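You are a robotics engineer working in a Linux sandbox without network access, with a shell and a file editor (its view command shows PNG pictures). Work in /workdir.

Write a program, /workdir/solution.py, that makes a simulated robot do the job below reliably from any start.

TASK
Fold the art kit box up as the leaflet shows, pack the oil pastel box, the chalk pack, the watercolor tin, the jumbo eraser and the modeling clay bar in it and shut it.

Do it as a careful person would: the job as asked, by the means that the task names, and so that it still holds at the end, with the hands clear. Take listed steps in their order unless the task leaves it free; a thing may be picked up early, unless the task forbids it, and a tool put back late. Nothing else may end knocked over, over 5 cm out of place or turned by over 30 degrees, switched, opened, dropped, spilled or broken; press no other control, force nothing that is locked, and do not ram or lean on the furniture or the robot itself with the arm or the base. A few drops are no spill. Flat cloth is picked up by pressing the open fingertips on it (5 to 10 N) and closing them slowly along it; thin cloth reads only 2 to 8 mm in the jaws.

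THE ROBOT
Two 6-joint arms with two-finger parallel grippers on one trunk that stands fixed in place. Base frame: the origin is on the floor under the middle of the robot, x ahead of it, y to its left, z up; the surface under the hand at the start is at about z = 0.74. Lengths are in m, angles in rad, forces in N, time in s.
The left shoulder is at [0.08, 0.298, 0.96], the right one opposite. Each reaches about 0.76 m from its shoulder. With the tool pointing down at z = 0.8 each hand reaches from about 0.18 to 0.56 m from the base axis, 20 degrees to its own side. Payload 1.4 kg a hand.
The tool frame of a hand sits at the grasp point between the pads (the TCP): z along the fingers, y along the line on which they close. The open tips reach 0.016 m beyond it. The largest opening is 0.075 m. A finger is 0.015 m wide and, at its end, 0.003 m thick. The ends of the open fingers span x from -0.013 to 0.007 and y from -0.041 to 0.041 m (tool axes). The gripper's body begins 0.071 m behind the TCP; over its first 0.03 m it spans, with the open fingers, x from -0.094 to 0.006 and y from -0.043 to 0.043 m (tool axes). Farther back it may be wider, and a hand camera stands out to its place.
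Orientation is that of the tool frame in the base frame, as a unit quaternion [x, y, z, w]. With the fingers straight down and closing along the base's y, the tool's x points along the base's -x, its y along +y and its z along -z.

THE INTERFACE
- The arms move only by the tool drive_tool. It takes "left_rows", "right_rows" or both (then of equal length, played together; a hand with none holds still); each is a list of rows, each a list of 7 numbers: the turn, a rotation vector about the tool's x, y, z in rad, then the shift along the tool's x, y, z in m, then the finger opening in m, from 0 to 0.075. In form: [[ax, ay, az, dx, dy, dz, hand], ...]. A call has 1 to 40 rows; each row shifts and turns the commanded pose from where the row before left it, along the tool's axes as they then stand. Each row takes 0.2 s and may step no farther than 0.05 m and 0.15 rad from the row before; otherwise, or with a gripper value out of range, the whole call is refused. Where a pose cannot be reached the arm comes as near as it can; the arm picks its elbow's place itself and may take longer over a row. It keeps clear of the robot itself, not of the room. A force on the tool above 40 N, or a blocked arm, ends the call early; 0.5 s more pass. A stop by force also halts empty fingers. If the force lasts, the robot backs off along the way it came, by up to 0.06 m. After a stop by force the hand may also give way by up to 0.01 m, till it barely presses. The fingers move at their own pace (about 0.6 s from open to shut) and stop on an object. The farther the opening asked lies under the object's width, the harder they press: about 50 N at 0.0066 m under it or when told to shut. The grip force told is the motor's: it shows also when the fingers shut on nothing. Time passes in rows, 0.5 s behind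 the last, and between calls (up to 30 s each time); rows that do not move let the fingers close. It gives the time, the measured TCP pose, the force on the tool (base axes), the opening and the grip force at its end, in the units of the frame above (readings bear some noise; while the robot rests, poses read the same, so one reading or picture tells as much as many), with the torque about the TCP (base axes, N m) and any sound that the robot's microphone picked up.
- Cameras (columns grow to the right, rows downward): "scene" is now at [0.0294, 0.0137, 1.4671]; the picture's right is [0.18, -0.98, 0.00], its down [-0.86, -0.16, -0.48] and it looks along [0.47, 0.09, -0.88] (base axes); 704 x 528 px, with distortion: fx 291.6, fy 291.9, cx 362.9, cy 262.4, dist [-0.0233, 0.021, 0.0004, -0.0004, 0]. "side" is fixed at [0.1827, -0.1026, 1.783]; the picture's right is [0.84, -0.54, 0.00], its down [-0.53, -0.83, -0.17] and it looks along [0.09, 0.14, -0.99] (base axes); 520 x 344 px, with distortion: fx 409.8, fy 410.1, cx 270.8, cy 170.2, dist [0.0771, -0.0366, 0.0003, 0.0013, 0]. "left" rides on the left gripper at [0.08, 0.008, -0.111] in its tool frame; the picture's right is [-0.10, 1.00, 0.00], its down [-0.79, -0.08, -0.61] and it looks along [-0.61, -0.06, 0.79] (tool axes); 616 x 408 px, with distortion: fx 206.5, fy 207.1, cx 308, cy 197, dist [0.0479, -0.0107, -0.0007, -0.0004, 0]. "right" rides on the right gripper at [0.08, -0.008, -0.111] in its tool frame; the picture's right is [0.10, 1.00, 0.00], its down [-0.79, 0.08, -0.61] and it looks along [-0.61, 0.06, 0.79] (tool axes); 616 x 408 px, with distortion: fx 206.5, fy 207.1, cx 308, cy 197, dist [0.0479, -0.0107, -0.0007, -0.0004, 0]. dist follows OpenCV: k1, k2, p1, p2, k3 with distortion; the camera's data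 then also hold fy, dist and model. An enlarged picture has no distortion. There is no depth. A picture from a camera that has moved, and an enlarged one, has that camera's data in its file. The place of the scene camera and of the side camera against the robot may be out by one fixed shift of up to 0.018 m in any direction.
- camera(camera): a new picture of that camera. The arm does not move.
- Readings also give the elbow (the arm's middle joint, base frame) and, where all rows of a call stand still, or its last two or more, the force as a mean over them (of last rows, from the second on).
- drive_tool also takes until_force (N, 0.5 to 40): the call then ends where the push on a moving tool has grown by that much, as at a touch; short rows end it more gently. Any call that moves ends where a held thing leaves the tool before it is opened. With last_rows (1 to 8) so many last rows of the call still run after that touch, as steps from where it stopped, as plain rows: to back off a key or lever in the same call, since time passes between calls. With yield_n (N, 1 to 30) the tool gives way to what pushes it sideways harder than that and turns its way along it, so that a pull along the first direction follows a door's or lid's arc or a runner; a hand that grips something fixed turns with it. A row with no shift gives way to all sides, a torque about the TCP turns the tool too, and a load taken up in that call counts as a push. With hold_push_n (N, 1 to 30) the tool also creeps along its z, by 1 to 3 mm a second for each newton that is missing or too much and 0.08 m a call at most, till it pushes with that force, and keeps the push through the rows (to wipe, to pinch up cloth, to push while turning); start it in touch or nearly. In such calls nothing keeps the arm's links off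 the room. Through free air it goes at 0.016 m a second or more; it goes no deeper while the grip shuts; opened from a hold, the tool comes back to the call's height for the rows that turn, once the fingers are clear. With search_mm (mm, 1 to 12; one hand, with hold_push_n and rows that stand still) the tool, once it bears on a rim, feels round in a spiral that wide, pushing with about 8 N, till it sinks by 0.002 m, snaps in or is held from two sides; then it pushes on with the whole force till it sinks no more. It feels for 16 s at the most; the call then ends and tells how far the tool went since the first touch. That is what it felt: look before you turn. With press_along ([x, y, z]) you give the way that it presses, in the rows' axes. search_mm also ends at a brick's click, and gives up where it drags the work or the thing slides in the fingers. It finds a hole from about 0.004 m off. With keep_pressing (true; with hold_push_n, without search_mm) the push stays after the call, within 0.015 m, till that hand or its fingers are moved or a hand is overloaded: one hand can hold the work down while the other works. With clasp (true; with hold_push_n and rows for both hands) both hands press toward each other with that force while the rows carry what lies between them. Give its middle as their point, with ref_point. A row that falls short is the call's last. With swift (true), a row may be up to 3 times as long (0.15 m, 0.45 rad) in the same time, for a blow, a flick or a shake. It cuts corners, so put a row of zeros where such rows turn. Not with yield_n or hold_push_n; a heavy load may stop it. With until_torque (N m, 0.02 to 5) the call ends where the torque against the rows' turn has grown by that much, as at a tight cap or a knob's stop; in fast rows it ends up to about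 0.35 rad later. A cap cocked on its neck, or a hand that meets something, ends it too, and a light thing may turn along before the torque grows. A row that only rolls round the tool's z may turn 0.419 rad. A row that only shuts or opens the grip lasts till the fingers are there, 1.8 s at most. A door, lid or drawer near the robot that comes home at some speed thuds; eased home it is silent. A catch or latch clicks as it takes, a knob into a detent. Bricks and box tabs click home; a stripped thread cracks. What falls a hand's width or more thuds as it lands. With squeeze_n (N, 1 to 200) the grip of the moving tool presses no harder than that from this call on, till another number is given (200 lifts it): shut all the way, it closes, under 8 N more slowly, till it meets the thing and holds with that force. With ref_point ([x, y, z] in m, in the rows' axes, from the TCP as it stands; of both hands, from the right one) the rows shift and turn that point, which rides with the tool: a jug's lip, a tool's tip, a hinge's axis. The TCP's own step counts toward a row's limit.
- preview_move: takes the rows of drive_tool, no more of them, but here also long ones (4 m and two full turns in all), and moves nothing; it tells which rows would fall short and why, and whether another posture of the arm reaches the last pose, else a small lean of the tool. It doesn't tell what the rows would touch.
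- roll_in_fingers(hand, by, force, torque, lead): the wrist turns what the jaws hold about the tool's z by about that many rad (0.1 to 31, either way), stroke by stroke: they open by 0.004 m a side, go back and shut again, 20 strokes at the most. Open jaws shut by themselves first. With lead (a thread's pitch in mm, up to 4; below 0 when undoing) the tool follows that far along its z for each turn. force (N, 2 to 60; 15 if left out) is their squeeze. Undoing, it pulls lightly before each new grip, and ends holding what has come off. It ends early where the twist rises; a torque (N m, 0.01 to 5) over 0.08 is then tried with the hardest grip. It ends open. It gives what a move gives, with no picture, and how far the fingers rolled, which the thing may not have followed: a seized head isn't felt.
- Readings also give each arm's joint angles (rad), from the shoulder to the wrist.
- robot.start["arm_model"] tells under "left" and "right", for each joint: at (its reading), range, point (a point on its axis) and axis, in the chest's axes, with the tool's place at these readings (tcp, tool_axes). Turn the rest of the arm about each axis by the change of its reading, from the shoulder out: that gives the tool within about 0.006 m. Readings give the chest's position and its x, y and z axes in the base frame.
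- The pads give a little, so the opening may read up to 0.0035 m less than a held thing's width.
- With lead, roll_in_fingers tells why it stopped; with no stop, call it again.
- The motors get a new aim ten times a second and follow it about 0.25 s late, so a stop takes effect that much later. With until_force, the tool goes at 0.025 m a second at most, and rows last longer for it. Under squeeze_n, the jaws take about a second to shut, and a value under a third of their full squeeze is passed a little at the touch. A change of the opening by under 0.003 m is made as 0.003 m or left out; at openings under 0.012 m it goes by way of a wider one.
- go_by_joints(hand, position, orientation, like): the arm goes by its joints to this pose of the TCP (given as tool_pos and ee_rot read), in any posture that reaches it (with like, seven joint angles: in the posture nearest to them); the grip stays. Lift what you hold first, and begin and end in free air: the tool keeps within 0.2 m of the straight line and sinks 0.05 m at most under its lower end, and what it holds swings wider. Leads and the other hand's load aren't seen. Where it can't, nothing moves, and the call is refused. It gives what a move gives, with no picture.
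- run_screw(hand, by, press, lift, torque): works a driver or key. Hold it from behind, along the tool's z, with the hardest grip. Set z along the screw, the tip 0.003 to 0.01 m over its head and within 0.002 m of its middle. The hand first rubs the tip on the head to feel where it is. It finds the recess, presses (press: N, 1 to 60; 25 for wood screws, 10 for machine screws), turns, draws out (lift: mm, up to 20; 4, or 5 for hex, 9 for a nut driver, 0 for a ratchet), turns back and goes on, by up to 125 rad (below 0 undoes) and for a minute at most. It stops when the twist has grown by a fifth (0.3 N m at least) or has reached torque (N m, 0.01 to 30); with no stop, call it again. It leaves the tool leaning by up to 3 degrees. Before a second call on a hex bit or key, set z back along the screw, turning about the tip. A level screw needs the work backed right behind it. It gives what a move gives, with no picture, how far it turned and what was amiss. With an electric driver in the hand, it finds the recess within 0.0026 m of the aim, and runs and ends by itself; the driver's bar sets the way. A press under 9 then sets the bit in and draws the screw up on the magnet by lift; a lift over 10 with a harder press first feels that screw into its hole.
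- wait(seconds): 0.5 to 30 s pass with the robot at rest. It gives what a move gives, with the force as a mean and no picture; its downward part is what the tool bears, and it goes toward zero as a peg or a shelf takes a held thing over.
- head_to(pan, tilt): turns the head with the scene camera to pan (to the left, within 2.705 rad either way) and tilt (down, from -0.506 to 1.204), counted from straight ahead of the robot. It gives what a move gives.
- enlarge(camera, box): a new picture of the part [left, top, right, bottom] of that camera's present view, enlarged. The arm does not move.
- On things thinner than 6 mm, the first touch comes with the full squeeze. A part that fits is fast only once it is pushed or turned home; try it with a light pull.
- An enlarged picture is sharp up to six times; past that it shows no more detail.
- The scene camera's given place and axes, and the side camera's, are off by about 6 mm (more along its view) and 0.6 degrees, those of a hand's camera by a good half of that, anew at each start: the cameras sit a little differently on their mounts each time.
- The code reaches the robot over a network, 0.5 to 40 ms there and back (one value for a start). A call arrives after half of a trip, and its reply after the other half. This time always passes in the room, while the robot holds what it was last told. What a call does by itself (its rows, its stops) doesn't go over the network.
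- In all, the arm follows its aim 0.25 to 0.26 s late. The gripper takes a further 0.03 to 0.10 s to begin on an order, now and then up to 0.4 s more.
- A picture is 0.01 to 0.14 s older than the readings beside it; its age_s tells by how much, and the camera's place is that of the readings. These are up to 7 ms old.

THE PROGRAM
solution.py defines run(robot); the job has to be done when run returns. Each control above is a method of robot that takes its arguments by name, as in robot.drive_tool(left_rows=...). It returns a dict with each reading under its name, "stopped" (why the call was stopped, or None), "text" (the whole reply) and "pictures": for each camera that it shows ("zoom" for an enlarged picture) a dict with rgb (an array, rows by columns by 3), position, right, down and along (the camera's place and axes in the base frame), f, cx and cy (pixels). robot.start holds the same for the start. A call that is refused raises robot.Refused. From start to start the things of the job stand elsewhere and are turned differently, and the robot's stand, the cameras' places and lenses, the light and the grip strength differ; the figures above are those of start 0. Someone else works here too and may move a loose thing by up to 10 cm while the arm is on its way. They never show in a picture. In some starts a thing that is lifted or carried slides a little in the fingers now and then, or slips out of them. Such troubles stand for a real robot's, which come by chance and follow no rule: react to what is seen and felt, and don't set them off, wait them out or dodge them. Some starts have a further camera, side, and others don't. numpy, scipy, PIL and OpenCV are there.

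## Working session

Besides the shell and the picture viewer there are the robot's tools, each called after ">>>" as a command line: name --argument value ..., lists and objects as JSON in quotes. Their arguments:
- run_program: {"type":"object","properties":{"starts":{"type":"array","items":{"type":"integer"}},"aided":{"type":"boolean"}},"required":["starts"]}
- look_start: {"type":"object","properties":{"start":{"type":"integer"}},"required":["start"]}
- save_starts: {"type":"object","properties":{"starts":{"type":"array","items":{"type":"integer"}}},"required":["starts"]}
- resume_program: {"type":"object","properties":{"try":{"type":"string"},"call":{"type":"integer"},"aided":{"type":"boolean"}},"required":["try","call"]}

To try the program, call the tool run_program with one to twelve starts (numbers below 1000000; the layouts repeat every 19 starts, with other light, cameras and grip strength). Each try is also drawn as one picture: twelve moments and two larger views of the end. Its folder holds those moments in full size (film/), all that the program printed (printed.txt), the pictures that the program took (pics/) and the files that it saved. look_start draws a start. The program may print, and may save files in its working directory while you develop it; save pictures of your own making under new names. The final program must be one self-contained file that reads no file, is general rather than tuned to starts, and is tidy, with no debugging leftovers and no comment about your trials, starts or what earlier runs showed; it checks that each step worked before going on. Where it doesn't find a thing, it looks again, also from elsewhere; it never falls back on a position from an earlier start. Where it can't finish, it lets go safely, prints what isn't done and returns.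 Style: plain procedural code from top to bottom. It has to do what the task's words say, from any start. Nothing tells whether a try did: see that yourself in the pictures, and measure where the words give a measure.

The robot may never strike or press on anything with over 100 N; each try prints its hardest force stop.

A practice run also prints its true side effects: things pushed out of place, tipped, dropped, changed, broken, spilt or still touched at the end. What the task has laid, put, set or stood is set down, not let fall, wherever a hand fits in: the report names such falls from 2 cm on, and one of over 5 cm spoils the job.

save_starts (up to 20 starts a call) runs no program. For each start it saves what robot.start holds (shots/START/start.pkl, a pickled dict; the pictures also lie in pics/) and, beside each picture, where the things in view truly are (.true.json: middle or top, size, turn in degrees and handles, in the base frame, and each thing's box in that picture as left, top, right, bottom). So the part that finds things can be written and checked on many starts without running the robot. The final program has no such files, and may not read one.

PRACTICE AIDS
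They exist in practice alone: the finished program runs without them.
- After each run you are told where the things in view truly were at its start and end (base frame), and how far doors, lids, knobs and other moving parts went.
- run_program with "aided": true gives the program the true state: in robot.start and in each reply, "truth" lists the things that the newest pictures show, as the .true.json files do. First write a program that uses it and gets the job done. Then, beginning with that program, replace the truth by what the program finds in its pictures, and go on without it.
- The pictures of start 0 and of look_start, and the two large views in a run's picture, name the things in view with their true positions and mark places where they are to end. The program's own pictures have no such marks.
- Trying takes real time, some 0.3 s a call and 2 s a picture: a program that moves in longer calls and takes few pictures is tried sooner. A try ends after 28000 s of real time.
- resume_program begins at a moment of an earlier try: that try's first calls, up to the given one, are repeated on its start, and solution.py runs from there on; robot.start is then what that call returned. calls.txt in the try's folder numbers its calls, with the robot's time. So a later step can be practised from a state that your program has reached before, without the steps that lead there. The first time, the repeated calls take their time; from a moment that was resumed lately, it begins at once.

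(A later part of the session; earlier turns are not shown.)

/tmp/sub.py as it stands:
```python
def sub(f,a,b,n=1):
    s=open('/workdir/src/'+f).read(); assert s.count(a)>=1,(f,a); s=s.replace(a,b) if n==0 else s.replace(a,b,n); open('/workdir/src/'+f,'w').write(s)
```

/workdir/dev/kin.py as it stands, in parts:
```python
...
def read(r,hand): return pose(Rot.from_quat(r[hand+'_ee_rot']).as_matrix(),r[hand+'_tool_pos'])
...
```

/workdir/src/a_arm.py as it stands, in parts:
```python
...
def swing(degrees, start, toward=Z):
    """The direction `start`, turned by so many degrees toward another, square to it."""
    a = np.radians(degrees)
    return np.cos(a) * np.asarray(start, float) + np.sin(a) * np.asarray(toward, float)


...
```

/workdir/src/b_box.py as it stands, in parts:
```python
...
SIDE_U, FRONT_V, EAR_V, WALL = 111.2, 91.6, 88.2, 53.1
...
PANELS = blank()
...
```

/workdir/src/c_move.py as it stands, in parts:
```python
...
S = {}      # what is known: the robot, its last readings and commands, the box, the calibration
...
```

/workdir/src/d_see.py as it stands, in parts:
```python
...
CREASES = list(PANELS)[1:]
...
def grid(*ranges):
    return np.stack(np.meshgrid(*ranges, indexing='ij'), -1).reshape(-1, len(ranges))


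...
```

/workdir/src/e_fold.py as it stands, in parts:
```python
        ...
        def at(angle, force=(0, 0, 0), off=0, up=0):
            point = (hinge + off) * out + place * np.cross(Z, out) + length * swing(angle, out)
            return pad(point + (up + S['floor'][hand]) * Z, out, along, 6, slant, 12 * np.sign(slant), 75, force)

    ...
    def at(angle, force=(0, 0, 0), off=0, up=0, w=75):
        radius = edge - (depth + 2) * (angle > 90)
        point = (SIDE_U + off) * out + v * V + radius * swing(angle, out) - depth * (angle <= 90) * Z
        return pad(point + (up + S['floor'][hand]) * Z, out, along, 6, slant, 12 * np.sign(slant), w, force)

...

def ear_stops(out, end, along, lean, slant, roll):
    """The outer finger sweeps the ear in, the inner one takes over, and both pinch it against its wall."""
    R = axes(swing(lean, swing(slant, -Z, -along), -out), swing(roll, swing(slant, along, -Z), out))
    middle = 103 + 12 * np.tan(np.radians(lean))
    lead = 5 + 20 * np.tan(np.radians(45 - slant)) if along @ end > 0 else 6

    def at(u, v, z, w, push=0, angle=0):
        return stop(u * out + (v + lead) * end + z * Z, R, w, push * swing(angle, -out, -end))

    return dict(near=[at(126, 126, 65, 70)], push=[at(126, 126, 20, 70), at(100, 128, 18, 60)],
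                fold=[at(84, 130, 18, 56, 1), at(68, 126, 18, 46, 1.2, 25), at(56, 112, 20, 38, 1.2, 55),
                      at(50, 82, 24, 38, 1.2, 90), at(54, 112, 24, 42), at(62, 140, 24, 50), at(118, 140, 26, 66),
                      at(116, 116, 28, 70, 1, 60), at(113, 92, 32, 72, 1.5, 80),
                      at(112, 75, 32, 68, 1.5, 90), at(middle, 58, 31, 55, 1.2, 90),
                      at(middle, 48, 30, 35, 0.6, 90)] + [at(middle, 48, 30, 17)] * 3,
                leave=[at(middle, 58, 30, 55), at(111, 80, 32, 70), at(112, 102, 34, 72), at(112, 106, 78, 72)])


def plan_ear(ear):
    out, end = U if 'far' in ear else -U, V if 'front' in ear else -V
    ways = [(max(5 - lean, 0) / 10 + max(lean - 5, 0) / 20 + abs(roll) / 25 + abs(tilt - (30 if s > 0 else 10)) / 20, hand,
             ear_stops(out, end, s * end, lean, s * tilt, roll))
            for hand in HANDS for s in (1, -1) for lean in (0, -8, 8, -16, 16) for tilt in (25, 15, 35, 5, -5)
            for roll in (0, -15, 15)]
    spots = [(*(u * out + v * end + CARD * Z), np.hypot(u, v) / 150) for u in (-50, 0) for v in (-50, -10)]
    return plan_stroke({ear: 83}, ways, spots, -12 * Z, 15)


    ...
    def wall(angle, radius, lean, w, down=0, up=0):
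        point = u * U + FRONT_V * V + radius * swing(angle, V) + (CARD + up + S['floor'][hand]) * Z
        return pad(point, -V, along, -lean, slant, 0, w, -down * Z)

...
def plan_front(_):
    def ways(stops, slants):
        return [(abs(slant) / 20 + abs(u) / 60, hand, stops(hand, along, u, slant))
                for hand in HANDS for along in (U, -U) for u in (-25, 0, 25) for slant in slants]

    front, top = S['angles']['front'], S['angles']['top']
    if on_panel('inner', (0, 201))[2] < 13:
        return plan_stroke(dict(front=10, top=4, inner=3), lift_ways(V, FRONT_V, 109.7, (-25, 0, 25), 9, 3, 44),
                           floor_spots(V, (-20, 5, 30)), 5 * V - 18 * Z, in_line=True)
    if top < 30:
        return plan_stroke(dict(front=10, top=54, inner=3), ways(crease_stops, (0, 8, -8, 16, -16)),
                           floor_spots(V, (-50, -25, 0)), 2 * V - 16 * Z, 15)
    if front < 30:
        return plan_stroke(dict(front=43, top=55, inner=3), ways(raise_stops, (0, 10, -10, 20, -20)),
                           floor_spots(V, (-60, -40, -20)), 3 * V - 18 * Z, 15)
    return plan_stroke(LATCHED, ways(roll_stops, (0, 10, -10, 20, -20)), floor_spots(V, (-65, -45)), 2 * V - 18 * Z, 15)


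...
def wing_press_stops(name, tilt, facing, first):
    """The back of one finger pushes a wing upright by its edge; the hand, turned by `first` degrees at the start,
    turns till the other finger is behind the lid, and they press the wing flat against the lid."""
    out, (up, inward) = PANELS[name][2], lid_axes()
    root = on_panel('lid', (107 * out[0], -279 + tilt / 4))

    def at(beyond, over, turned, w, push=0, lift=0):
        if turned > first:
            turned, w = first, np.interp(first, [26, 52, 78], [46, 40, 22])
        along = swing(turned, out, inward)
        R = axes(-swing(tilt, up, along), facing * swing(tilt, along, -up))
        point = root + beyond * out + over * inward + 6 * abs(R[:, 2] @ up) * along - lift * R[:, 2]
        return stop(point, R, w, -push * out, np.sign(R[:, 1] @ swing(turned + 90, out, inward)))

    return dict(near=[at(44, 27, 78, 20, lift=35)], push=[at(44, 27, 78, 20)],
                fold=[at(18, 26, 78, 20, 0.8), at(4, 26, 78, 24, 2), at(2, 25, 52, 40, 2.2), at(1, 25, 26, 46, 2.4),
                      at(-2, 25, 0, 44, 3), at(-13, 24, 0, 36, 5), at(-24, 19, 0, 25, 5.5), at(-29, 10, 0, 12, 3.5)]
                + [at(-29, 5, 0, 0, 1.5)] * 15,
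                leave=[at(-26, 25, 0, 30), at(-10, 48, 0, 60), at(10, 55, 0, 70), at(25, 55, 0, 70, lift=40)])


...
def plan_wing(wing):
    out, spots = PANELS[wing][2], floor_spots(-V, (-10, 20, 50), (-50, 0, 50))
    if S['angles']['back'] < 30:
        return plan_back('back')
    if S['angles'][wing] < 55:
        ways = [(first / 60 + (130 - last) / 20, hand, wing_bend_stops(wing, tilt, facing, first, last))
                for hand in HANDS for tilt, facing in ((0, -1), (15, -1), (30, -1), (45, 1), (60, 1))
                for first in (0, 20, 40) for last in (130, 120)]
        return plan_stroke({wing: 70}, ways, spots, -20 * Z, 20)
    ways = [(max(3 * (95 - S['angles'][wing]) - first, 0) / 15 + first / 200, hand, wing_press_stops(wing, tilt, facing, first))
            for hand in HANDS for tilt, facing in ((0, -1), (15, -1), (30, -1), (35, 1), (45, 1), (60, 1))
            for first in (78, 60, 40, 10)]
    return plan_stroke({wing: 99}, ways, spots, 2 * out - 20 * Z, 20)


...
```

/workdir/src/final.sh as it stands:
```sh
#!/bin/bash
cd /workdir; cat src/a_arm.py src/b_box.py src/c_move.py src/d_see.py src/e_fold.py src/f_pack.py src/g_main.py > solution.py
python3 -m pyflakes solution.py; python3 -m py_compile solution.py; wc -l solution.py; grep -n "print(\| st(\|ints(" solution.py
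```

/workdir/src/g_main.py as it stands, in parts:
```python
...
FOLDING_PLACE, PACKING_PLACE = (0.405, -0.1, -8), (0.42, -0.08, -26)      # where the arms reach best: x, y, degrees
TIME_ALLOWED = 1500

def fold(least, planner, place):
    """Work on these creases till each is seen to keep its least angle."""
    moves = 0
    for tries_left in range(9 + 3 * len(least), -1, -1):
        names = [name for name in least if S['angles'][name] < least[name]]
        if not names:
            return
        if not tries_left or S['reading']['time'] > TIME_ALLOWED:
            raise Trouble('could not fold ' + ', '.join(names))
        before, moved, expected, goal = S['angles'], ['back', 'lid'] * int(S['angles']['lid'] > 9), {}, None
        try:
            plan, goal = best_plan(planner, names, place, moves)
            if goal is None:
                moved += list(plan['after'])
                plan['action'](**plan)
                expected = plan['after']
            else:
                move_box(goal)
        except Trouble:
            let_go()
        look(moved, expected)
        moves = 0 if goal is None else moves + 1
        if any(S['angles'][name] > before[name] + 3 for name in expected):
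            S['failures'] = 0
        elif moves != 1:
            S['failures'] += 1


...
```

```bash
cd /workdir; cat src/b_box.py; sed -n 1,260p src/d_see.py
```

```text
# ---------------------------------------------------------------- the box
# Box frame: origin under the middle of the floor, u along the front wall and away from the robot,
# v toward the front wall, z up. Lengths in this frame are in mm.

CARD = 3.0
SIDE_U, FRONT_V, EAR_V, WALL = 111.2, 91.6, 88.2, 53.1


def mirrored(half):
    return half + [(-u, v) for u, v in half[::-1]]


def blank():
    """Panels of the flat blank: name -> (parent, point on the crease, way out from it, outline)."""
    panels = {
        'floor': (None, (0, 0), U, mirrored([(111.2, -91.6), (111.2, 91.6)])),
        'front': ('floor', (0, 91.6), V, mirrored([(112, 91.6), (112, 144.7)])),
        'top': ('front', (0, 144.7), V, mirrored([(108.5, 144.7), (108.5, 151.1)])),
        'inner': ('top', (0, 151.1), V, mirrored([(108.3, 151.1), (105.5, 201.3), (78, 201.3), (76.5, 204.3),
                                                  (45.5, 204.3), (44, 201.3)])),
        'back': ('floor', (0, -91.6), -V, mirrored([(111, -144.8), (111, -91.6)])),
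        'lid': ('back', (0, -144.8), -V, mirrored([(107, -317.5), (107, -144.8)])),
        'flap': ('lid', (0, -317.5), -V, mirrored([(90.3, -361.7), (102, -317.5)]))}
    for side, s in (('far', 1), ('near', -1)):
        wall = [(111.2, -88.2), (163.8, -88.2), (163.8, 88.2), (111.2, 88.2)]
        wing = [(107, -310), (151.5, -293), (151.5, -200), (139, -177), (127, -161), (117, -154), (107, -151)]
        ear = [(114.5, 88.2), (162.3, 88.2), (162.3, 127), (152, 147.5), (114.5, 147.5)]
        panels[side] = ('floor', (s * 111.2, 0), s * U, [(s * u, v) for u, v in wall])
        panels[side + ' wing'] = ('lid', (s * 107, 0), s * U, [(s * u, v) for u, v in wing])
        for end, e in (('front', 1), ('back', -1)):
            panels[f'{side} {end}'] = (side, (0, e * 88.2), e * V, [(s * u, e * v) for u, v in ear])
    return panels


PANELS = blank()


def panel_frames(angles):
    """For crease angles in degrees: where each panel has gone from the flat blank, in the box frame."""
    frames = {}
    for name, (parent, point, out, _) in PANELS.items():
        R = turn(int(out[0] != 0), np.radians(angles.get(name, 0)) * (out[1] - out[0]))
        hinge = np.array([*point, CARD / 2])
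        frames[name] = frames[parent] @ pose(R, hinge - R @ hinge) if parent else np.eye(4)
    return frames


def inside(outline, points):
    a = np.array(outline, float)
    b = np.roll(a, -1, 0)
    u, v = points[..., :1], points[..., 1:2]
    spans = (a[:, 1] > v) != (b[:, 1] > v)
    cut = a[:, 0] + (v - a[:, 1]) * (b[:, 0] - a[:, 0]) / (b[:, 1] - a[:, 1] + 1e-9)
    return (spans & (u < cut)).sum(-1) % 2 == 1


def panel_points(name, step=8):
    a = np.array(PANELS[name][3], float)
    grid = np.mgrid[a[:, 0].min() + 1:a[:, 0].max():step, a[:, 1].min() + 1:a[:, 1].max():step].reshape(2, -1).T
    rim = [np.linspace(p, q, int(np.linalg.norm(q - p) / step) + 2) for p, q in zip(a, np.roll(a, -1, 0))]
    flat = np.concatenate([grid[inside(a, grid)], *rim])
    return np.c_[flat, np.full(len(flat), CARD / 2)]


PANEL_POINTS = {name: panel_points(name) for name in PANELS}



def blank_map():
    """Which panel covers each square millimetre of the flat blank, or -1."""
    grid = np.mgrid[-400:400, -400:400].transpose(1, 2, 0) + 0.5
    return np.max([np.where(inside(panel[3], grid), k, -1) for k, panel in enumerate(PANELS.values())], 0)


BLANK_MAP = blank_map()


def panel_at(points):
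    cell = np.clip(points[..., :2] + 400, 0, 799).astype(int)
    return BLANK_MAP[cell[..., 0], cell[..., 1]]


def rim_points(step=5):
    """Points on the panels' outlines: place, outward direction, panel, and the panel beyond (-1 at a cut edge)."""
    rows = []
    for k, (_, _, _, outline) in enumerate(PANELS.values()):
        a = np.array(outline, float)
        for p, q in zip(a, np.roll(a, -1, 0)):
            count, out = int(np.linalg.norm(q - p) / step), unit([q[1] - p[1], p[0] - q[0]])
            out = -out if inside(a, (p + q) / 2 + out) else out
            rows += [(*(p + (i + 0.5) / count * (q - p)), CARD / 2, *out, 0, k) for i in range(count)]
    rows = np.array(rows)
    return rows[:, :3], rows[:, 3:6], rows[:, 6].astype(int), panel_at(rows[:, :3] + 1.2 * rows[:, 3:6])


RIM, RIM_OUT, RIM_PANEL, RIM_BEYOND = rim_points()

# ---------------------------------------------------------------- seeing
# A view is an enlarged picture with the true pose of its camera ('eye'). The box is found in views by
# laying its edges over them. What is fitted is a row of numbers; several rows are tried at once.

CREASES = list(PANELS)[1:]
LATCHED = dict.fromkeys(('far', 'near', 'far front', 'near front', 'front'), 90) | dict(top=82, inner=97)


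def nudge(x):
    """Poses for rows of six numbers: a turn in degrees and a shift in mm."""
    R = Rotation.from_rotvec(np.radians(x[..., :3]).reshape(-1, 3)).as_matrix()
    return pose(R.reshape(x.shape[:-1] + (3, 3)), x[..., 3:] / 1000)


def slid(T, x):
    """The pose T, slid over the table by rows of three numbers: u and v in mm and a turn in degrees."""
    return T @ pose(turn(2, np.radians(x[..., 2])), x[..., :3] * [0.001, 0.001, 0])


def grid(*ranges):
    return np.stack(np.meshgrid(*ranges, indexing='ij'), -1).reshape(-1, len(ranges))


def span(reach, step):
    return np.arange(-reach, reach + step / 2, step)


def camera_pose(picture):
    R = Rotation.from_matrix(np.column_stack([picture[k] for k in ('right', 'down', 'along')]))
    return pose(R.as_matrix(), picture['position'])


def pixels(view, points, eye):
    """Where points of the room lie in a view, as column and row."""
    rays = carry(np.linalg.inv(eye), points)
    return rays[..., :2] / np.maximum(rays[..., 2:], 0.01) * view['f'] + [view['cx'], view['cy']]


def take_view(camera, points):
    """A picture of the part of a camera's field that holds these points of the room."""
    whole = S['lens'][camera]
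    eye = true_pose(camera) @ S['mount'][camera] if camera in HANDS else S['mount'][camera]
    size, spots = whole['size'], pixels(whole, points, eye)
    low = np.clip(spots.min(0) - 8, 0, size * 0.8)
    high = np.clip(spots.max(0) + 8, low + size * 0.2, size)
    view = dict(call('enlarge', camera=camera, box=[int(n) for n in (*low, *high)])['pictures']['zoom'], camera=camera, eye=eye)
    view['light'] = np.log(view['rgb'].mean(2, dtype=np.float32) + 20)
    view['scale'] = view['f'] / np.linalg.norm(np.mean(points, 0) - eye[:3, 3]) / 1000      # pixels for a mm
    if camera in HANDS:
        view['joints'] = joints_under_load(camera)
    return view


def in_picture(view, spots):
    """Which of these pixels are in the view and not hidden by the camera's own gripper."""
    x, y = np.moveaxis((spots - [view['cx'], view['cy']]) / view['f'], -1, 0)
    free = (np.abs(x) > np.minimum(0.2 + y, 0.65)) | (view['camera'] not in HANDS)
    return free & ((spots > 3) & (spots < np.array(view['light'].shape[::-1]) - 3)).all(-1)


def sample(image, spots):
    x, y = np.moveaxis(np.clip(spots - 0.5, 0, np.array(image.shape[::-1]) - 1), -1, 0)
    return map_coordinates(image, [y, x], order=1)


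def frames_for(angles):
    """The panels' frames, stacked, for rows of crease angles."""
    frames = panel_frames(dict(zip(CREASES, np.moveaxis(angles, -1, 0))))
    return np.stack(np.broadcast_arrays(*frames.values()), -3)


def eye_over_panels(box, frames, eye):
    """The camera's place against each panel, as if that lay flat in the blank."""
    return carry(np.linalg.inv(frames), 1000 * carry(np.linalg.inv(box), eye[..., :3, 3])[..., None, :])


def rim_in_sight(box, frames, eye, chosen):
    """Which of the chosen rim points are seen on the box's outline, and which on a cut edge before another panel."""
    eyes = eye_over_panels(box, frames, eye) - CARD / 2 * Z
    inner = eyes[..., 2] > 0
    own, beyond = RIM_PANEL[chosen], RIM_BEYOND[chosen]
    seen, backed = (beyond < 0) | (inner[..., own] != inner[..., beyond]), False
    points = carry(frames[..., own, :, :], RIM[chosen])
    for k in range(len(PANELS)):
        flat = (points - frames[..., k, None, :3, 3]) @ frames[..., k, :3, :3] - CARD / 2 * Z
        e = eyes[..., k, None, :]
        share = flat[..., 2] / (flat[..., 2] - e[..., 2] + 1e-9)
        in_line = (own != k) & (beyond != k) & (share < 1) & (panel_at(flat + share[..., None] * (e - flat)) == k)
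        seen, backed = seen & ~(in_line & (share > 0.003)), backed | in_line & (share < -0.003)
    return seen & ~backed, seen & backed & (beyond < 0)


def rim_pixels(view, box, frames, eye, chosen):
    """Where the chosen rim points lie in a view, on the faces toward the camera, and the way out across the edge."""
    own = RIM_PANEL[chosen]
    inner = eye_over_panels(box, frames, eye)[..., own, 2:] > CARD / 2
    face = RIM[chosen] + np.where(inner, 0.5, -0.5) * CARD * Z
    eye = (np.linalg.inv(box) @ eye)[..., None, :, :]
    spots, ahead = (pixels(view, carry(frames[..., own, :, :], p) / 1000, eye)
                    for p in (face, face + np.cross(Z, RIM_OUT[chosen])))
    return spots, unit((ahead - spots)[..., ::-1] * [-1, 1] + 1e-9) * np.where(inner, 1, -1)


def contrast(view, spots, ways, blur):
    """How well (1 at most) the picture gets darker across these edge points, within about `blur` mm."""
    sigma = max(blur * view['scale'], 0.8)
    if blur not in view:
        view[blur] = cv2.GaussianBlur(view['light'], (0, 0), sigma * 0.7)
    step = sample(view[blur], spots - sigma * ways) - sample(view[blur], spots + sigma * ways)
    return np.clip(step / 0.25, -0.4, 1)


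def streak(view, spots, ways, blur):
    """How well (1 at most) a line of any shade runs through these points, within about `blur` mm."""
    shades = [sample(view['light'], spots + k * max(blur, 3) * view['scale'] * ways) for k in np.linspace(-1, 1, 7)]
    return np.minimum(np.abs(np.diff(shades, axis=0)).sum(0) / 0.6, 1)


def support(view, box, angles, eye, blur, chosen):
    """How well a view bears out each of these boxes, sets of angles or camera poses."""
    frames = frames_for(angles)
    outer, inner = rim_in_sight(box.reshape(-1, 4, 4).mean(0), frames, eye.reshape(-1, 4, 4).mean(0), chosen)
    ever = (outer | inner).reshape(-1, len(chosen)).any(0)
    spots, ways = rim_pixels(view, box, frames, eye, chosen[ever])
    marks = (contrast(view, spots, ways, blur) - 0.3) * outer[..., ever]
    if inner.any():
        marks += (streak(view, spots, ways, blur) - 0.4) * inner[..., ever]
    return (marks * in_picture(view, spots)).sum(-1)


def best_of(rows, score):
    return rows[np.concatenate([score(part) for part in np.array_split(rows, len(rows) // 1000 + 1)]).argmax()]


def edge_misses(view, spots, ways, reach):
    """How far (pixels) beyond these points the picture's edge lies, and whether there is one within `reach` mm."""
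    reach = max(reach * view['scale'], 2)
    steps = np.linspace(-reach, reach, 33)
    drop = sum(side * sample(view['light'], spots[:, None] + (steps[:, None] - side * 0.8) * ways[:, None]
                             + aside * ways[:, None, ::-1] * [1, -1]) for side in (1, -1) for aside in (-1.5, 0, 1.5)) / 3
    best = (np.minimum(drop, 0.3 + drop / 3) * np.exp(-(steps / reach) ** 2)).argmax(1)
    weight = np.maximum(drop, 0) ** 2 * (np.abs(steps - steps[best, None]) < 1.2)
    return weight @ steps / (weight.sum(1) + 1e-9), drop[np.arange(len(best)), best] > 0.05


def settle(views, model, x, mean, spread, reaches):
    """Change x till the edges of model(x) = (box, angles, eyes) lie on those in the views."""
    for reach in reaches:
        box, angles, eyes = model(x + np.r_[[0 * x], np.diag(spread) / 100])
        frames, slopes, misses = frames_for(angles), [], []
        for view, eye in zip(views, eyes):
            seen = np.flatnonzero(rim_in_sight(box[0], frames.reshape(-1, len(PANELS), 4, 4)[0], eye[0], np.arange(len(RIM)))[0])
            spots, ways = rim_pixels(view, box, frames, eye, seen)
            miss, found = edge_misses(view, spots[0], ways[0], reach)
            found &= in_picture(view, spots[0])
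            slopes.append(100 * ((spots[1:] - spots[0]) * ways[0]).sum(-1).T[found] / view['scale'])
            misses.append(miss[found] / view['scale'])
        slopes, misses, change = np.concatenate(slopes), np.concatenate(misses), 0 * x
        for tolerance in np.array([1, 0.5, 0.25, 0.2]) * reach:
            weighted = slopes.T / (1 + ((misses - slopes @ change) / tolerance) ** 2) / 4
            change = np.linalg.solve(weighted @ slopes + np.eye(len(x)), weighted @ misses + (mean - x) / spread)
        x = x + change * spread
    return x


def box_points(*states):
    """Points of the room that the box spans, as it stands and with these other angles."""
    return in_room(np.concatenate([carry(frames_for(angle_row(**state))[RIM_PANEL], RIM) for state in ({}, *states)]))


def angle_row(**other):
    return np.array([(S['angles'] | other)[name] for name in CREASES], float)


def table_view():
    return take_view('scene', grid([0.17, 0.75], [-0.62, 0.42], [S['box'][2, 3]]))


def search_box(views, reach, degrees, names=()):
    """Look for the box within so many mm and degrees of where it was; what hangs on these creases counts less."""
    shaken = frames_for(angle_row() + 10 * np.isin(CREASES, names)) - frames_for(angle_row())
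    unsure = np.abs(shaken).max((1, 2))[RIM_PANEL] > 0
    for blur, every, rows in ((9, 4, grid(span(reach, 12), span(reach, 12), span(degrees, 4))),
                              (3, 2, grid(span(12, 3), span(12, 3), span(4, 1)))):
        chosen = np.flatnonzero(np.arange(len(RIM)) % (every * (1 + 3 * unsure)) == 0)
        S['box'] = slid(S['box'], best_of(rows, lambda x: sum(
            support(v, slid(S['box'], x), angle_row(), v['eye'], blur, chosen) for v in views)))


def search_angles(views, names):
    """Try these creases through their ranges, a few at a time, with a liking for the angles that are expected."""
    lid = grid(np.arange(0, 100, 6.), np.arange(0, 196, 3.))
    groups = {('front', 'top', 'inner'): np.r_[grid(np.arange(0, 71, 5.), np.arange(0, 91, 10.), [2]), [[90, 82, 97]]],
              ('back', 'lid'): (lid @ [[1, -1], [0, 1]])[np.abs(lid[:, 1] - lid[:, 0] - 47) < 54]}
    groups |= {(name,): grid(np.arange(-44, 112, 4.)) for name in CREASES if not any(name in group for group in groups)}
    for group in [group for group in groups if set(group) & set(names)]:
        now = angle_row()
        rows = np.tile(now, (len(groups[group]) + 1, 1))
        rows[1:, [CREASES.index(name) for name in group]] = groups[group]
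        every = 1 + int(np.log10(len(rows)) - 1)
        best = best_of(rows, lambda rows: -np.abs(rows - now).sum(1) / 10 + every * sum(
            support(v, S['box'], rows, v['eye'], 1 + 1.5 * every, np.arange(0, len(RIM), every)) for v in views))
        S['angles'] = S['angles'] | dict(zip(CREASES, best))


def refine_box(views, names):
    """Fit the box's place and angles closely, and the hand cameras' poses with them, which are returned."""
    def model(x):
        return slid(S['box'], x), x[:, 3:17], [view['eye'] @ nudge(x[:, 17 + 6 * k:23 + 6 * k]) for k, view in enumerate(views)]

    mean = np.r_[0, 0, 0, angle_row(), np.zeros(6 * len(views))]
    creases = np.where(np.isin(CREASES, names), 4, np.where(np.abs(angle_row()) < 0.5, 0.05, 1))
    spread = np.r_[10, 10, 3, creases, [0.05] * 3, [0.3] * 3, ([0.2] * 3 + [1.2] * 3) * len(HANDS)]
    box, angles, eyes = model(settle(views, model, mean, mean, spread, (7, 5, 3.5, 2.5))[None])
    S['box'], S['angles'] = box[0], S['angles'] | dict(zip(CREASES, angles[0]))
    return [eye[0] for eye in eyes]


def match(views, eyes):
    """The share of the box's outline along which the views show a change of colour."""
    frames, found = frames_for(angle_row()), []
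    for view, eye in zip(views, eyes):
        outline = np.flatnonzero(rim_in_sight(S['box'], frames, eye, np.arange(len(RIM)))[0])
        spots, ways = rim_pixels(view, S['box'], frames, eye, outline)
        sigma = max(2 * view['scale'], 0.8)
        colours = cv2.split(cv2.GaussianBlur(np.log(view['rgb'].astype(np.float32) + 20), (0, 0), 0.7 * sigma))
        steps = [sample(colour, spots - sigma * ways) - sample(colour, spots + sigma * ways) for colour in colours]
        found += list(np.abs(steps).max(0)[in_picture(view, spots)] > 0.09)
    return sum(found) / max(len(found), 250)


def locate(views, names, shifted):
    """Find the box in the views of the head and of the parked hands."""
    if shifted:
        search_box(views, 24, 8, names)
    search_angles(views, names)
    eyes = refine_box(views, names)
    skew = {view['camera']: S['skew'][view['camera']] @ np.linalg.inv(view['eye']) @ eye for view, eye in zip(views[1:], eyes[1:])}
    return dict(match=match(views, eyes), box=S['box'], angles=S['angles'], skew=skew)


def box_views(points):
    views = [take_view(camera, np.r_[points - 0.02, points + 0.02]) for camera in ('scene', *HANDS)]
    return views[:1] + [dict(view, eye=view['eye'] @ S['skew'][view['camera']]) for view in views[1:]]


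def find_box(names, expected):
    """Seek the box where and as it should be, then all over the table."""
    fixed = LATCHED if S['angles']['inner'] > 80 else {}
    box, old, views = S['box'], S['angles'] | fixed, box_views(box_points(expected))
    fits = []
    for angles, reach in [(old | expected, 24), (old | expected, 0), (old | expected, 144)] + [(old, 144)] * bool(expected):
        S.update(box=box, angles=angles)
        if reach > 100:
            search_box([table_view(), *views[1:]], reach, 44, names)
            moved = distance(S['box'], box)[0] > 0.02
            fit = locate(box_views(box_points(old, expected)) if moved else views, [name for name in CREASES if name not in fixed], True)
        else:
            fit = locate(views, names, reach > 0)
```

```bash
cd /workdir; cat > /tmp/ed1.py <<'EOF'
exec(open('/tmp/sub.py').read())
# ears
sub('e_fold.py', '''def ear_stops(out, end, along, lean, slant, roll):
    """The outer finger sweeps the ear in, the inner one takes over, and both pinch it against its wall."""''',
'''def ear_stops(out, end, along, lean, slant, roll, now):
    """The outer finger sweeps the ear in from `now` degrees, the inner one takes over, and both pinch it against its wall."""''')
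sub('e_fold.py', '''    return dict(near=[at(126, 126, 65, 70)], push=[at(126, 126, 20, 70), at(100, 128, 18, 60)],
''', '''    def around(angle, radius, z):
        return at(*([77, EAR_V] + radius * swing(angle, V, -U)[:2]), z, 70)

    first = np.clip(1.55 * now, -135, -60)
    return dict(near=[around(first, 55, 65)],
                push=[around(first, 55, 20)] + [around(a, 46, 20) for a in np.arange(first + 25, -55, 25)] + [at(100, 128, 18, 60)],
''')
sub('e_fold.py', "ear_stops(out, end, s * end, lean, s * tilt, roll))", "ear_stops(out, end, s * end, lean, s * tilt, roll, S['angles'][ear]))")
sub('d_see.py', "{(name,): grid(np.arange(-44, 112, 4.)) for name in CREASES if not any(name in group for group in groups)}",
 "{(name,): grid(np.arange(-108 if PANELS[name][0] in ('far', 'near') else -44, 112, 4.))\n               for name in CREASES if not any(name in group for group in groups)}")
# wings
sub('e_fold.py', '''        point = root + beyond * out + over * inward + 6''', '''        over -= 20 * np.tan(np.radians(tilt)) * np.sin(np.radians(turned)) * (facing < 0)
        point = root + beyond * out + over * inward + 6''')
sub('e_fold.py', '''[at(18, 26, 78, 20, 0.8), at(4, 26, 78, 24, 2), at(2, 25, 52, 40, 2.2), at(1, 25, 26, 46, 2.4),
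                      at(-2, 25, 0, 44, 3), at(-13, 24, 0, 36, 5),''', '''[at(20, 26, 78, 20, 0.8), at(9, 26, 78, 24, 1.7), at(6, 25, 52, 40, 1.9), at(5, 25, 26, 44, 2),
                      at(2, 25, 0, 40, 2.2), at(-13, 24, 0, 33, 5),''')
sub('e_fold.py', '''    ways = [(max(3 * (95 - S['angles'][wing]) - first, 0) / 15 + first / 200, hand, wing_press_stops(wing, tilt, facing, first))
            for hand in HANDS for tilt, facing in ((0, -1), (15, -1), (30, -1), (35, 1), (45, 1), (60, 1))''',
'''    ways = [(max(3 * (95 - S['angles'][wing]) - first, 0) / 15 + first / 200 + (facing < 0) * tilt / 20, hand,
             wing_press_stops(wing, tilt, facing, first))
            for hand in HANDS for tilt, facing in ((0, -1), (8, -1), (15, -1), (35, 1), (45, 1), (60, 1))''')
sub('g_main.py', "range(9 + 3 * len(least), -1, -1)", "range(14 + 3 * len(least), -1, -1)")
sub('g_main.py', "TIME_ALLOWED = 1500", "TIME_ALLOWED = 2400")
sub('e_fold.py', "    if top < 30:", "    if top < 42:")
EOF
python3 /tmp/ed1.py; grep -n "def swing" -A6 src/a_arm.py; sed -n 260,381p src/d_see.py; cat dev/ld.py
```

```text
71:def swing(degrees, start, toward=Z):
72-    """The direction `start`, turned by so many degrees toward another, square to it."""
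73-    a = np.radians(degrees)
74-    return np.cos(a) * np.asarray(start, float) + np.sin(a) * np.asarray(toward, float)
75-
76-
77-def heading(degrees):
        else:
            fit = locate(views, names, reach > 0)
        fits.append((fit['match'] - 0.04 * (reach > 100), fit))
        if fits[-1][0] > 0.86:
            break
    rating, fit = max(fits, key=lambda fit: fit[0])
    S.update(fit if rating > 0.7 else dict(box=box, angles=old))
    return rating > 0.7


def look(names=(), expected={}):
    """From the parked hands and the head, see where the box is and how far these creases are folded.
    If it is not found, the hands look again from higher up."""
    park()
    for height in (0.35, 0.42, 0):
        if find_box(names, expected):
            return
        with suppress(Trouble):
            travel({h: aloft(h, parked(h), TABLE + height) for h in HANDS})
    raise Trouble('the box is not to be seen')


def find_leaflet(view):
    """The leaflet's foot is the straight line beyond the blank that is bright behind and dark in front."""
    def steps(rows, ys):
        foot = carry(slid(S['box'], rows)[:, None], grid([0], ys, [0.005]))
        spots = pixels(view, foot, view['eye'])
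        return contrast(view, spots, np.array([0, 1]), 6) * in_picture(view, spots) * (panel_at(in_box(foot + 0.008 * U)) < 0)

    turned = np.degrees(np.arctan2(S['box'][1, 0], S['box'][0, 0]))
    rows = grid(np.arange(130, 400, 3.), [0], span(40, 2))
    rows = np.c_[heading(rows[:, 2:] - turned)[:, :2] * rows[:, :1], rows[:, 2] - turned]
    row = best_of(rows, lambda rows: steps(rows, span(0.25, 0.01)).sum(1))
    ys = span(0.5, 0.01)
    middle = ys[np.convolve(steps(row[None], ys)[0], np.ones(int(100 * LEAFLET_WIDTH)), 'same').argmax()]
    S['leaflet'] = slid(S['box'], row) @ pose(np.eye(3), middle * V)


# ---------------------------------------------------------------- calibrating

def view_stops(hand, tips, points, count):
    """Unlike postures, with the fingertips at one of these places, from which a hand's camera sees the points."""
    tilts = [-Z] + [swing(t, -Z, heading(a)) for t in (18, 36) for a in range(0, 360, 45)]
    R = np.array([axes(z, heading(a)) for z in tilts for a in range(0, 360, 30)])
    T = pose(R, tips[:, None] - R @ TIP).reshape(-1, 4, 4)
    q = joints_for(hand, T)
    c = balls(hand, q, 0)
    rays = carry(np.linalg.inv(T @ S['mount'][hand])[:, None], points)
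    x, y = np.moveaxis(rays[..., :2] / np.maximum(rays[..., 2:], 0.01), -1, 0)
    sight = ((np.abs(x) < 1.4) & (y > -0.9) & (np.abs(x) > 0.2 + y) & (y < 0.4)).mean(1)
    sight *= (margin(q) > 0.12) & (room_around(c) > 0.045) & (c[..., 2] - RADII > TABLE + 0.07).all(1)
    good = sight >= min(0.45, sight.max())
    T, q = T[good], q[good] * [3, 3, 2, 2, 2, 1]
    apart, chosen = cdist(q, q), [sight[good].argmax()]
    while len(chosen) < count:
        chosen.append(apart[chosen].min(0).argmax())
    return [dict(parked(hand), T=T[k]) for k in sorted(chosen, key=lambda k: q[k, 5])]


def fit_calibration(views):
    """Find the joints' errors, the cameras' mounts and the blank's place from these views of the flat blank."""
    def model(x):
        arms = dict(zip(HANDS, np.moveaxis(x[:, 9:45].reshape(-1, 2, 3, 6), 0, 2)))
        mounts = {h: S['mount'][h] @ nudge(arms[h][2]) for h in HANDS} | {'scene': S['mount']['scene'] @ nudge(x[:, 3:9])}
        eyes = []
        for k, view in enumerate(views):
            eye, h = mounts[view['camera']], view['camera']
            if h in HANDS:
                q = view['joints']
                eye = tool_at(h, q + np.radians(arms[h][0] + arms[h][1] * weight_torques(h, q))) @ eye
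            eyes.append(eye @ nudge(x[:, 45 + 6 * k:51 + 6 * k]))
        return slid(S['box'], x), angle_row(), eyes

    mean = np.r_[np.zeros(9), np.tile(np.r_[np.zeros(6), np.degrees(SAG), np.zeros(6)], 2), np.zeros(6 * len(views))]
    arm = [2] * 6 + [0.01, 0.05, 0.05, 0.15, 0.15, 0.1] + [0.35] * 3 + [3] * 3
    spread = np.r_[30, 30, 3, [0.6] * 3, [12] * 3, arm, arm, ([0.06] * 3 + [0.3] * 3) * len(views)]
    x, tries = mean.copy(), grid(span(10, 1.25), span(10, 1.25), span(5, 2.5), [0], [0], span(20, 20))
    for k, eye in enumerate(model(mean[None])[2]):
        if views[k]['camera'] in HANDS:
            x[45 + 6 * k:51 + 6 * k] = best_of(tries, lambda rows: support(
                views[k], S['box'], angle_row(), eye @ nudge(rows), 5, np.arange(0, len(RIM), 3)))
    x = settle(views, model, x, mean, spread, (12, 12, 8, 6, 4, 3, 2.5, 2.5))
    S['box'], S['mount']['scene'] = slid(S['box'], x), S['mount']['scene'] @ nudge(x[3:9])
    for h, (offset, sag, mount) in zip(HANDS, x[9:45].reshape(2, 3, 6)):
        S['offset'][h], S['sag'][h], S['mount'][h] = np.radians(offset), np.radians(sag), S['mount'][h] @ nudge(mount)


def calibrate():
    """Find the flat blank and the leaflet, and learn from the blank how the arms and cameras truly stand."""
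    park()
    call('head_to', pan=-0.15, tilt=1.12)
    S['mount']['scene'] = camera_pose(call('camera', camera='scene')['pictures']['scene'])
    for _ in range(3):
        table = table_view()
        search_box([table], 240, 60)
        find_leaflet(table)
        views = [take_view(camera, box_points()) for camera in ('scene', *HANDS)]
        for hand in HANDS:
            for p in view_stops(hand, in_room(grid([-100, 0, 90], [-220, -110, 0, 110], [90, 150])), box_points()[RIM_BEYOND < 0][::8], 9):
                with suppress(Trouble):
                    travel({hand: p})
                    views.append(take_view(hand, box_points()))
            park()
        before, table = S['box'], table_view()
        search_box([table], 144, 44)
        if np.all(np.array(distance(before, S['box'])) < [0.007, 0.04]):
            break
    fit_calibration(views)
    find_leaflet(dict(table, eye=S['mount']['scene']))
    for h in HANDS:
        S['aim'][h]['T'] = true_pose(h)
    S['first x'] = S['box'][0, 3]


def begin(robot):
    S.update(robot=robot, reading=robot.start, told={}, aim={}, slip={}, box=pose(np.eye(3), [0.42, -0.12, TABLE]),
             angles=dict.fromkeys(PANELS, 0), offset=dict.fromkeys(HANDS, np.zeros(6)), sag=dict.fromkeys(HANDS, SAG),
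             floor=dict.fromkeys(HANDS, 0), skew=dict.fromkeys(HANDS, np.eye(4)), supplies={}, mat={}, packed=set(), missed=set(), failures=0, adrift=True, dice=np.random.default_rng(0))
    S['lens'] = {camera: dict(f=p['f'], cx=p['cx'], cy=p['cy'], size=np.array(p['rgb'].shape[1::-1]))
                 for camera, p in robot.start['pictures'].items()}
    S['mount'] = {h: np.linalg.inv(read_pose(h)) @ camera_pose(robot.start['pictures'][h]) for h in HANDS}
    for h in HANDS:
# load the src files with a start-9 calibration, for offline planning
import sys, numpy as np
exec(''.join(open(f'/workdir/src/{n}.py').read() for n in ('a_arm', 'b_box', 'c_move', 'd_see', 'e_fold', 'f_pack', 'g_main')))
np.set_printoptions(precision=2, suppress=True, linewidth=200)
def ints(a): return '[' + ' '.join(f'{x:.0f}' for x in a) + ']'
S['offset'] = {h: np.zeros(6) for h in HANDS}
S['sag'] = {h: np.radians([0, 0.1, 0.1, 0.5, 0, 0]) for h in HANDS}
S['packed'] = set(); S['supplies'] = {}; S['mat'] = {}; S['leaflet'] = pose(np.eye(3), [0.9, 0, 0.74]); S['leaflet width'] = 0.4
S['failures'] = 0; S['dice'] = np.random.default_rng(0)
S['floor'] = {'left': 0, 'right': 0}
def place(x, y, a): S['box'] = pose(turn(2, np.radians(a)), [x, y, 0.74])
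DONE = {'far': 90, 'near': 90, 'far front': 90, 'near front': 90, 'far back': 83, 'near back': 83, 'front': 90, 'top': 82, 'inner': 98}
S['angles'] = {n: 0 for n in PANELS} | DONE
import pickle, time, copy, glob
def load_views(d):
    V = pickle.load(open(d + '/views.pkl', 'rb'))
    for v in V:
        v['rgb'] = cv2.imdecode(v['png'], 1); v['light'] = np.log(v['rgb'].mean(2, dtype=np.float32) + 20)
    return V
def load_log(d): return pickle.load(open(d + '/log.pkl', 'rb'))
def drawn(v, box, row, eye, w=None):
    fr = frames_for(row); seen = np.flatnonzero(np.any(rim_in_sight(box, fr, eye, np.arange(len(RIM))), 0)); sp, ways = rim_pixels(v, box, fr, eye, seen)
    c = contrast(v, sp, ways, 2); ok = in_picture(v, sp); im = cv2.resize(v['rgb'], None, fx=2, fy=2, interpolation=cv2.INTER_CUBIC)
    for p, k in zip(sp[ok], c[ok]): cv2.circle(im, (int(p[0] * 2), int(p[1] * 2)), 2, (0, 255, 0) if k > 0.3 else (255, 0, 0), -1)
    return im
sys.path.insert(0, '/workdir/dev'); from viz import montage
```

```bash
cd /workdir; grep -n "^==\|^look\|trouble\|TROUBLE\|CRASH\|^plan" runs/107_start48/out.txt | cut -c1-210 | sed -n 18,70p
```

```text
38:look 6 @119 m0.98 0.404 -0.219 9 near=94(94) near_front=-42(-42) near_back=-42(-42) | err [-0 1] 0.5
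39:== 342.0 far front {'far front': 83} 1s
40:plan 2.2 left [126 135 65] [[-0.0, 0.82, -0.57], [0.14, -0.57, -0.81]] [  0. -10.   3.] [[-0.77, 0.64, 0.0], [-0.0, -0.0, -1.0]]
44:look 7 @129 m0.97 0.404 -0.219 9 far_front=88(85) | err [-0 1] 0.5
45:== 368.7 near back {'near back': 83} 1s
46:plan 1.33 right [-126 -132 65] [[0.0, 0.97, 0.26], [0.14, 0.26, -0.96]] [ 0. 10.  3.] [[0.56, 0.7, -0.44], [-0.0, -0.53, -0.85]]
50:look 8 @139 m0.96 0.404 -0.220 9 near=93(86) near_back=81(84) | err [-0 0] 0.5
51:== 396.3 near front {'near front': 83} 1s
52:plan 1.07 left [-126 135 65] [[-0.0, 0.82, -0.57], [0.0, -0.57, -0.82]] [  0. -10.   3.] [[-0.94, -0.34, 0.0], [-0.0, -0.0, -1.0]]
56:look 9 @149 m0.96 0.406 -0.221 9 near_front=2(-74) | err [-0 1] 0.2
57:== 420.2 near front {'near front': 83} 1s
58:plan 1.07 left [-126 135 65] [[-0.0, 0.82, -0.57], [0.0, -0.57, -0.82]] [  0. -10.   3.] [[-0.77, -0.64, -0.02], [-0.07, 0.12, -0.99]]
62:look 10 @159 m0.95 0.407 -0.223 10 near_front=-1(-78) | err [-0 0] 0.4
63:== 444.5 near front {'near front': 83} 1s
64:plan 1.35 left [-126 135 65] [[0.0, 0.82, -0.57], [0.0, -0.57, -0.82]] [  0. -10.   3.] [[-0.93, -0.35, 0.09], [-0.12, 0.07, -0.99]]
68:look 11 @169 m0.96 0.408 -0.224 10 near_front=99(-80) | err [-0 0] 0.5
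69:== 468.8 far back move 0.380 -0.220 -4 2s
71:look 12 @175 m0.96 0.382 -0.219 -3 near_front=99(-80) | err [-0 1] 0.2
72:== 491.4 far back {'far back': 83} 1s
73:plan 1.28 right [126 -132 65] [[0.0, 0.97, 0.26], [-0.14, 0.26, -0.96]] [ 0. 10.  3.] [[-0.22, 0.75, -0.63], [-0.0, -0.64, -0.77]]
77:look 13 @185 m0.96 0.382 -0.219 -3 far_back=82(82) near_front=99(-80) | err [-0 1] 0.2
78:== 520.1 inner {'front': 10, 'top': 4, 'inner': 3} 1s
79:plan 0.72 left [7 174 16] [[-0.97, -0.21, -0.14], [0.16, -0.07, -0.98]] [0. 5. 3.] [[-0.76, 0.63, 0.13], [-0.07, 0.12, -0.99]]
84:look 14 @197 m0.95 0.382 -0.219 -3 front=0(1) top=-1(-1) inner=1(-1) near_front=99(-80) | err [-0 1] 0.2
85:== 546.3 inner {'front': 10, 'top': 4, 'inner': 3} 1s
86:plan 1.47 left [-18 174 16] [[-0.97, -0.21, -0.14], [0.16, -0.07, -0.98]] [-30.   5.   3.] [[-1.0, 0.0, 0.0], [0.0, 0.41, -0.91]]
91:look 15 @209 m0.95 0.382 -0.219 -3 front=2(2) top=-1(2) inner=1(-2) near_front=99(-80) | err [-0 1] 0.2
92:== 570.3 inner {'front': 10, 'top': 4, 'inner': 3} 2s
93:plan 1.51 left [7 174 16] [[-0.97, -0.21, -0.14], [0.16, -0.07, -0.98]] [0. 5. 3.] [[-0.84, -0.41, -0.35], [0.0, 0.64, -0.77]]
98:look 16 @221 m0.96 0.382 -0.219 -3 front=21(20) top=1(5) inner=3(1) near_front=99(-80) | err [-0 -0] 0.1
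99:== 595.0 inner move 0.380 -0.180 0 2s
101:look 17 @227 m0.96 0.378 -0.180 0 near_front=99(-80) | err [-1 1] -0.0
102:== 618.4 inner {'front': 10, 'top': 54, 'inner': 3} 1s
103:plan 1.36 left [-1 173 49] [[-0.96, -0.0, -0.28], [0.27, -0.1, -0.96]] [  0. -25.   3.] [[-1.0, 0.0, 0.0], [0.0, 0.28, -0.96]]
106:trouble: 232 stopped in row 29 (left hand): the force on the tool passed its limit at 40 N (the readings are from after the stop); the commanded pose is now the measured one
109:look 18 @240 m0.96 0.377 -0.180 0 near_front=99(-80) | err [-1 0] -0.1
110:== 645.2 inner {'front': 10, 'top': 54, 'inner': 3} 2s
111:plan 2.14 left [-1 171 54] [[-0.96, 0.0, -0.28], [0.27, -0.1, -0.96]] [  0. -50.   3.] [[-0.77, 0.64, 0.0], [-0.0, -0.0, -1.0]]
115:look 19 @252 m0.96 0.378 -0.182 -0 front=9(11) top=54(5) inner=4(54) near_front=99(-80) | err [-1 0] 0.5
116:== 681.3 inner {'front': 43, 'top': 55, 'inner': 3} 1s
117:plan 1.43 left [-25 140 48] [[-1.0, -0.0, 0.0], [-0.0, -0.09, -1.0]] [  0. -40.   3.] [[-1.0, 0.0, 0.0], [0.0, 0.41, -0.91]]
121:look 20 @262 m0.95 0.378 -0.183 -0 front=39(43) top=57(5) inner=5(54) near_front=99(-80) | err [-0 -1] 0.3
122:== 703.8 inner move 0.380 -0.140 -4 2s
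124:look 21 @268 m0.97 0.379 -0.141 -4 top=56(5) inner=5(54) near_front=99(-80) | err [-1 0] 0.1
125:== 719.2 inner {'far': 90, 'near': 90, 'far front': 90, 'near front': 90, 'front': 90, 'top': 82, 'inner': 97} 1s
126:plan 2.0 left [-32 163 77] [[-0.94, -0.0, -0.34], [0.22, -0.77, -0.6]] [  0. -45.   3.] [[-0.96, -0.21, -0.17], [0.0, 0.64, -0.77]]
135:look 22 @283 m0.96 0.380 -0.141 -4 front=51(52) top=91(31) inner=2(73) far=91(91) far_front=88(87) near=92(92) near_front=103(-80) | err [-1 0] -0.0
136:== 751.0 inner {'far': 90, 'near': 90, 'far front': 90, 'near front': 90, 'front': 90, 'top': 82, 'inner': 97} 1s
137:plan 2.0 left [-32 163 77] [[-0.94, -0.0, -0.34], [0.22, -0.77, -0.6]] [  0. -45.   3.] [[-0.96, -0.21, -0.17], [0.0, 0.64, -0.77]]
147:look 23 @301 m0.97 0.381 -0.141 -4 front=52(52) top=91(32) inner=2(73) far=91(91) far_front=91(90) near=92(92) near_front=84(-80) | err [-1 0] 0.5
148:== 785.6 inner move 0.380 -0.100 -4 4s
150:look 24 @307 m0.97 0.381 -0.104 -5 top=91(32) inner=3(73) near_front=84(-80) | err [-1 -0] 0.2
151:== 805.9 inner {'far': 90, 'near': 90, 'far front': 90, 'near front': 90, 'front': 90, 'top': 82, 'inner': 97} 1s
```

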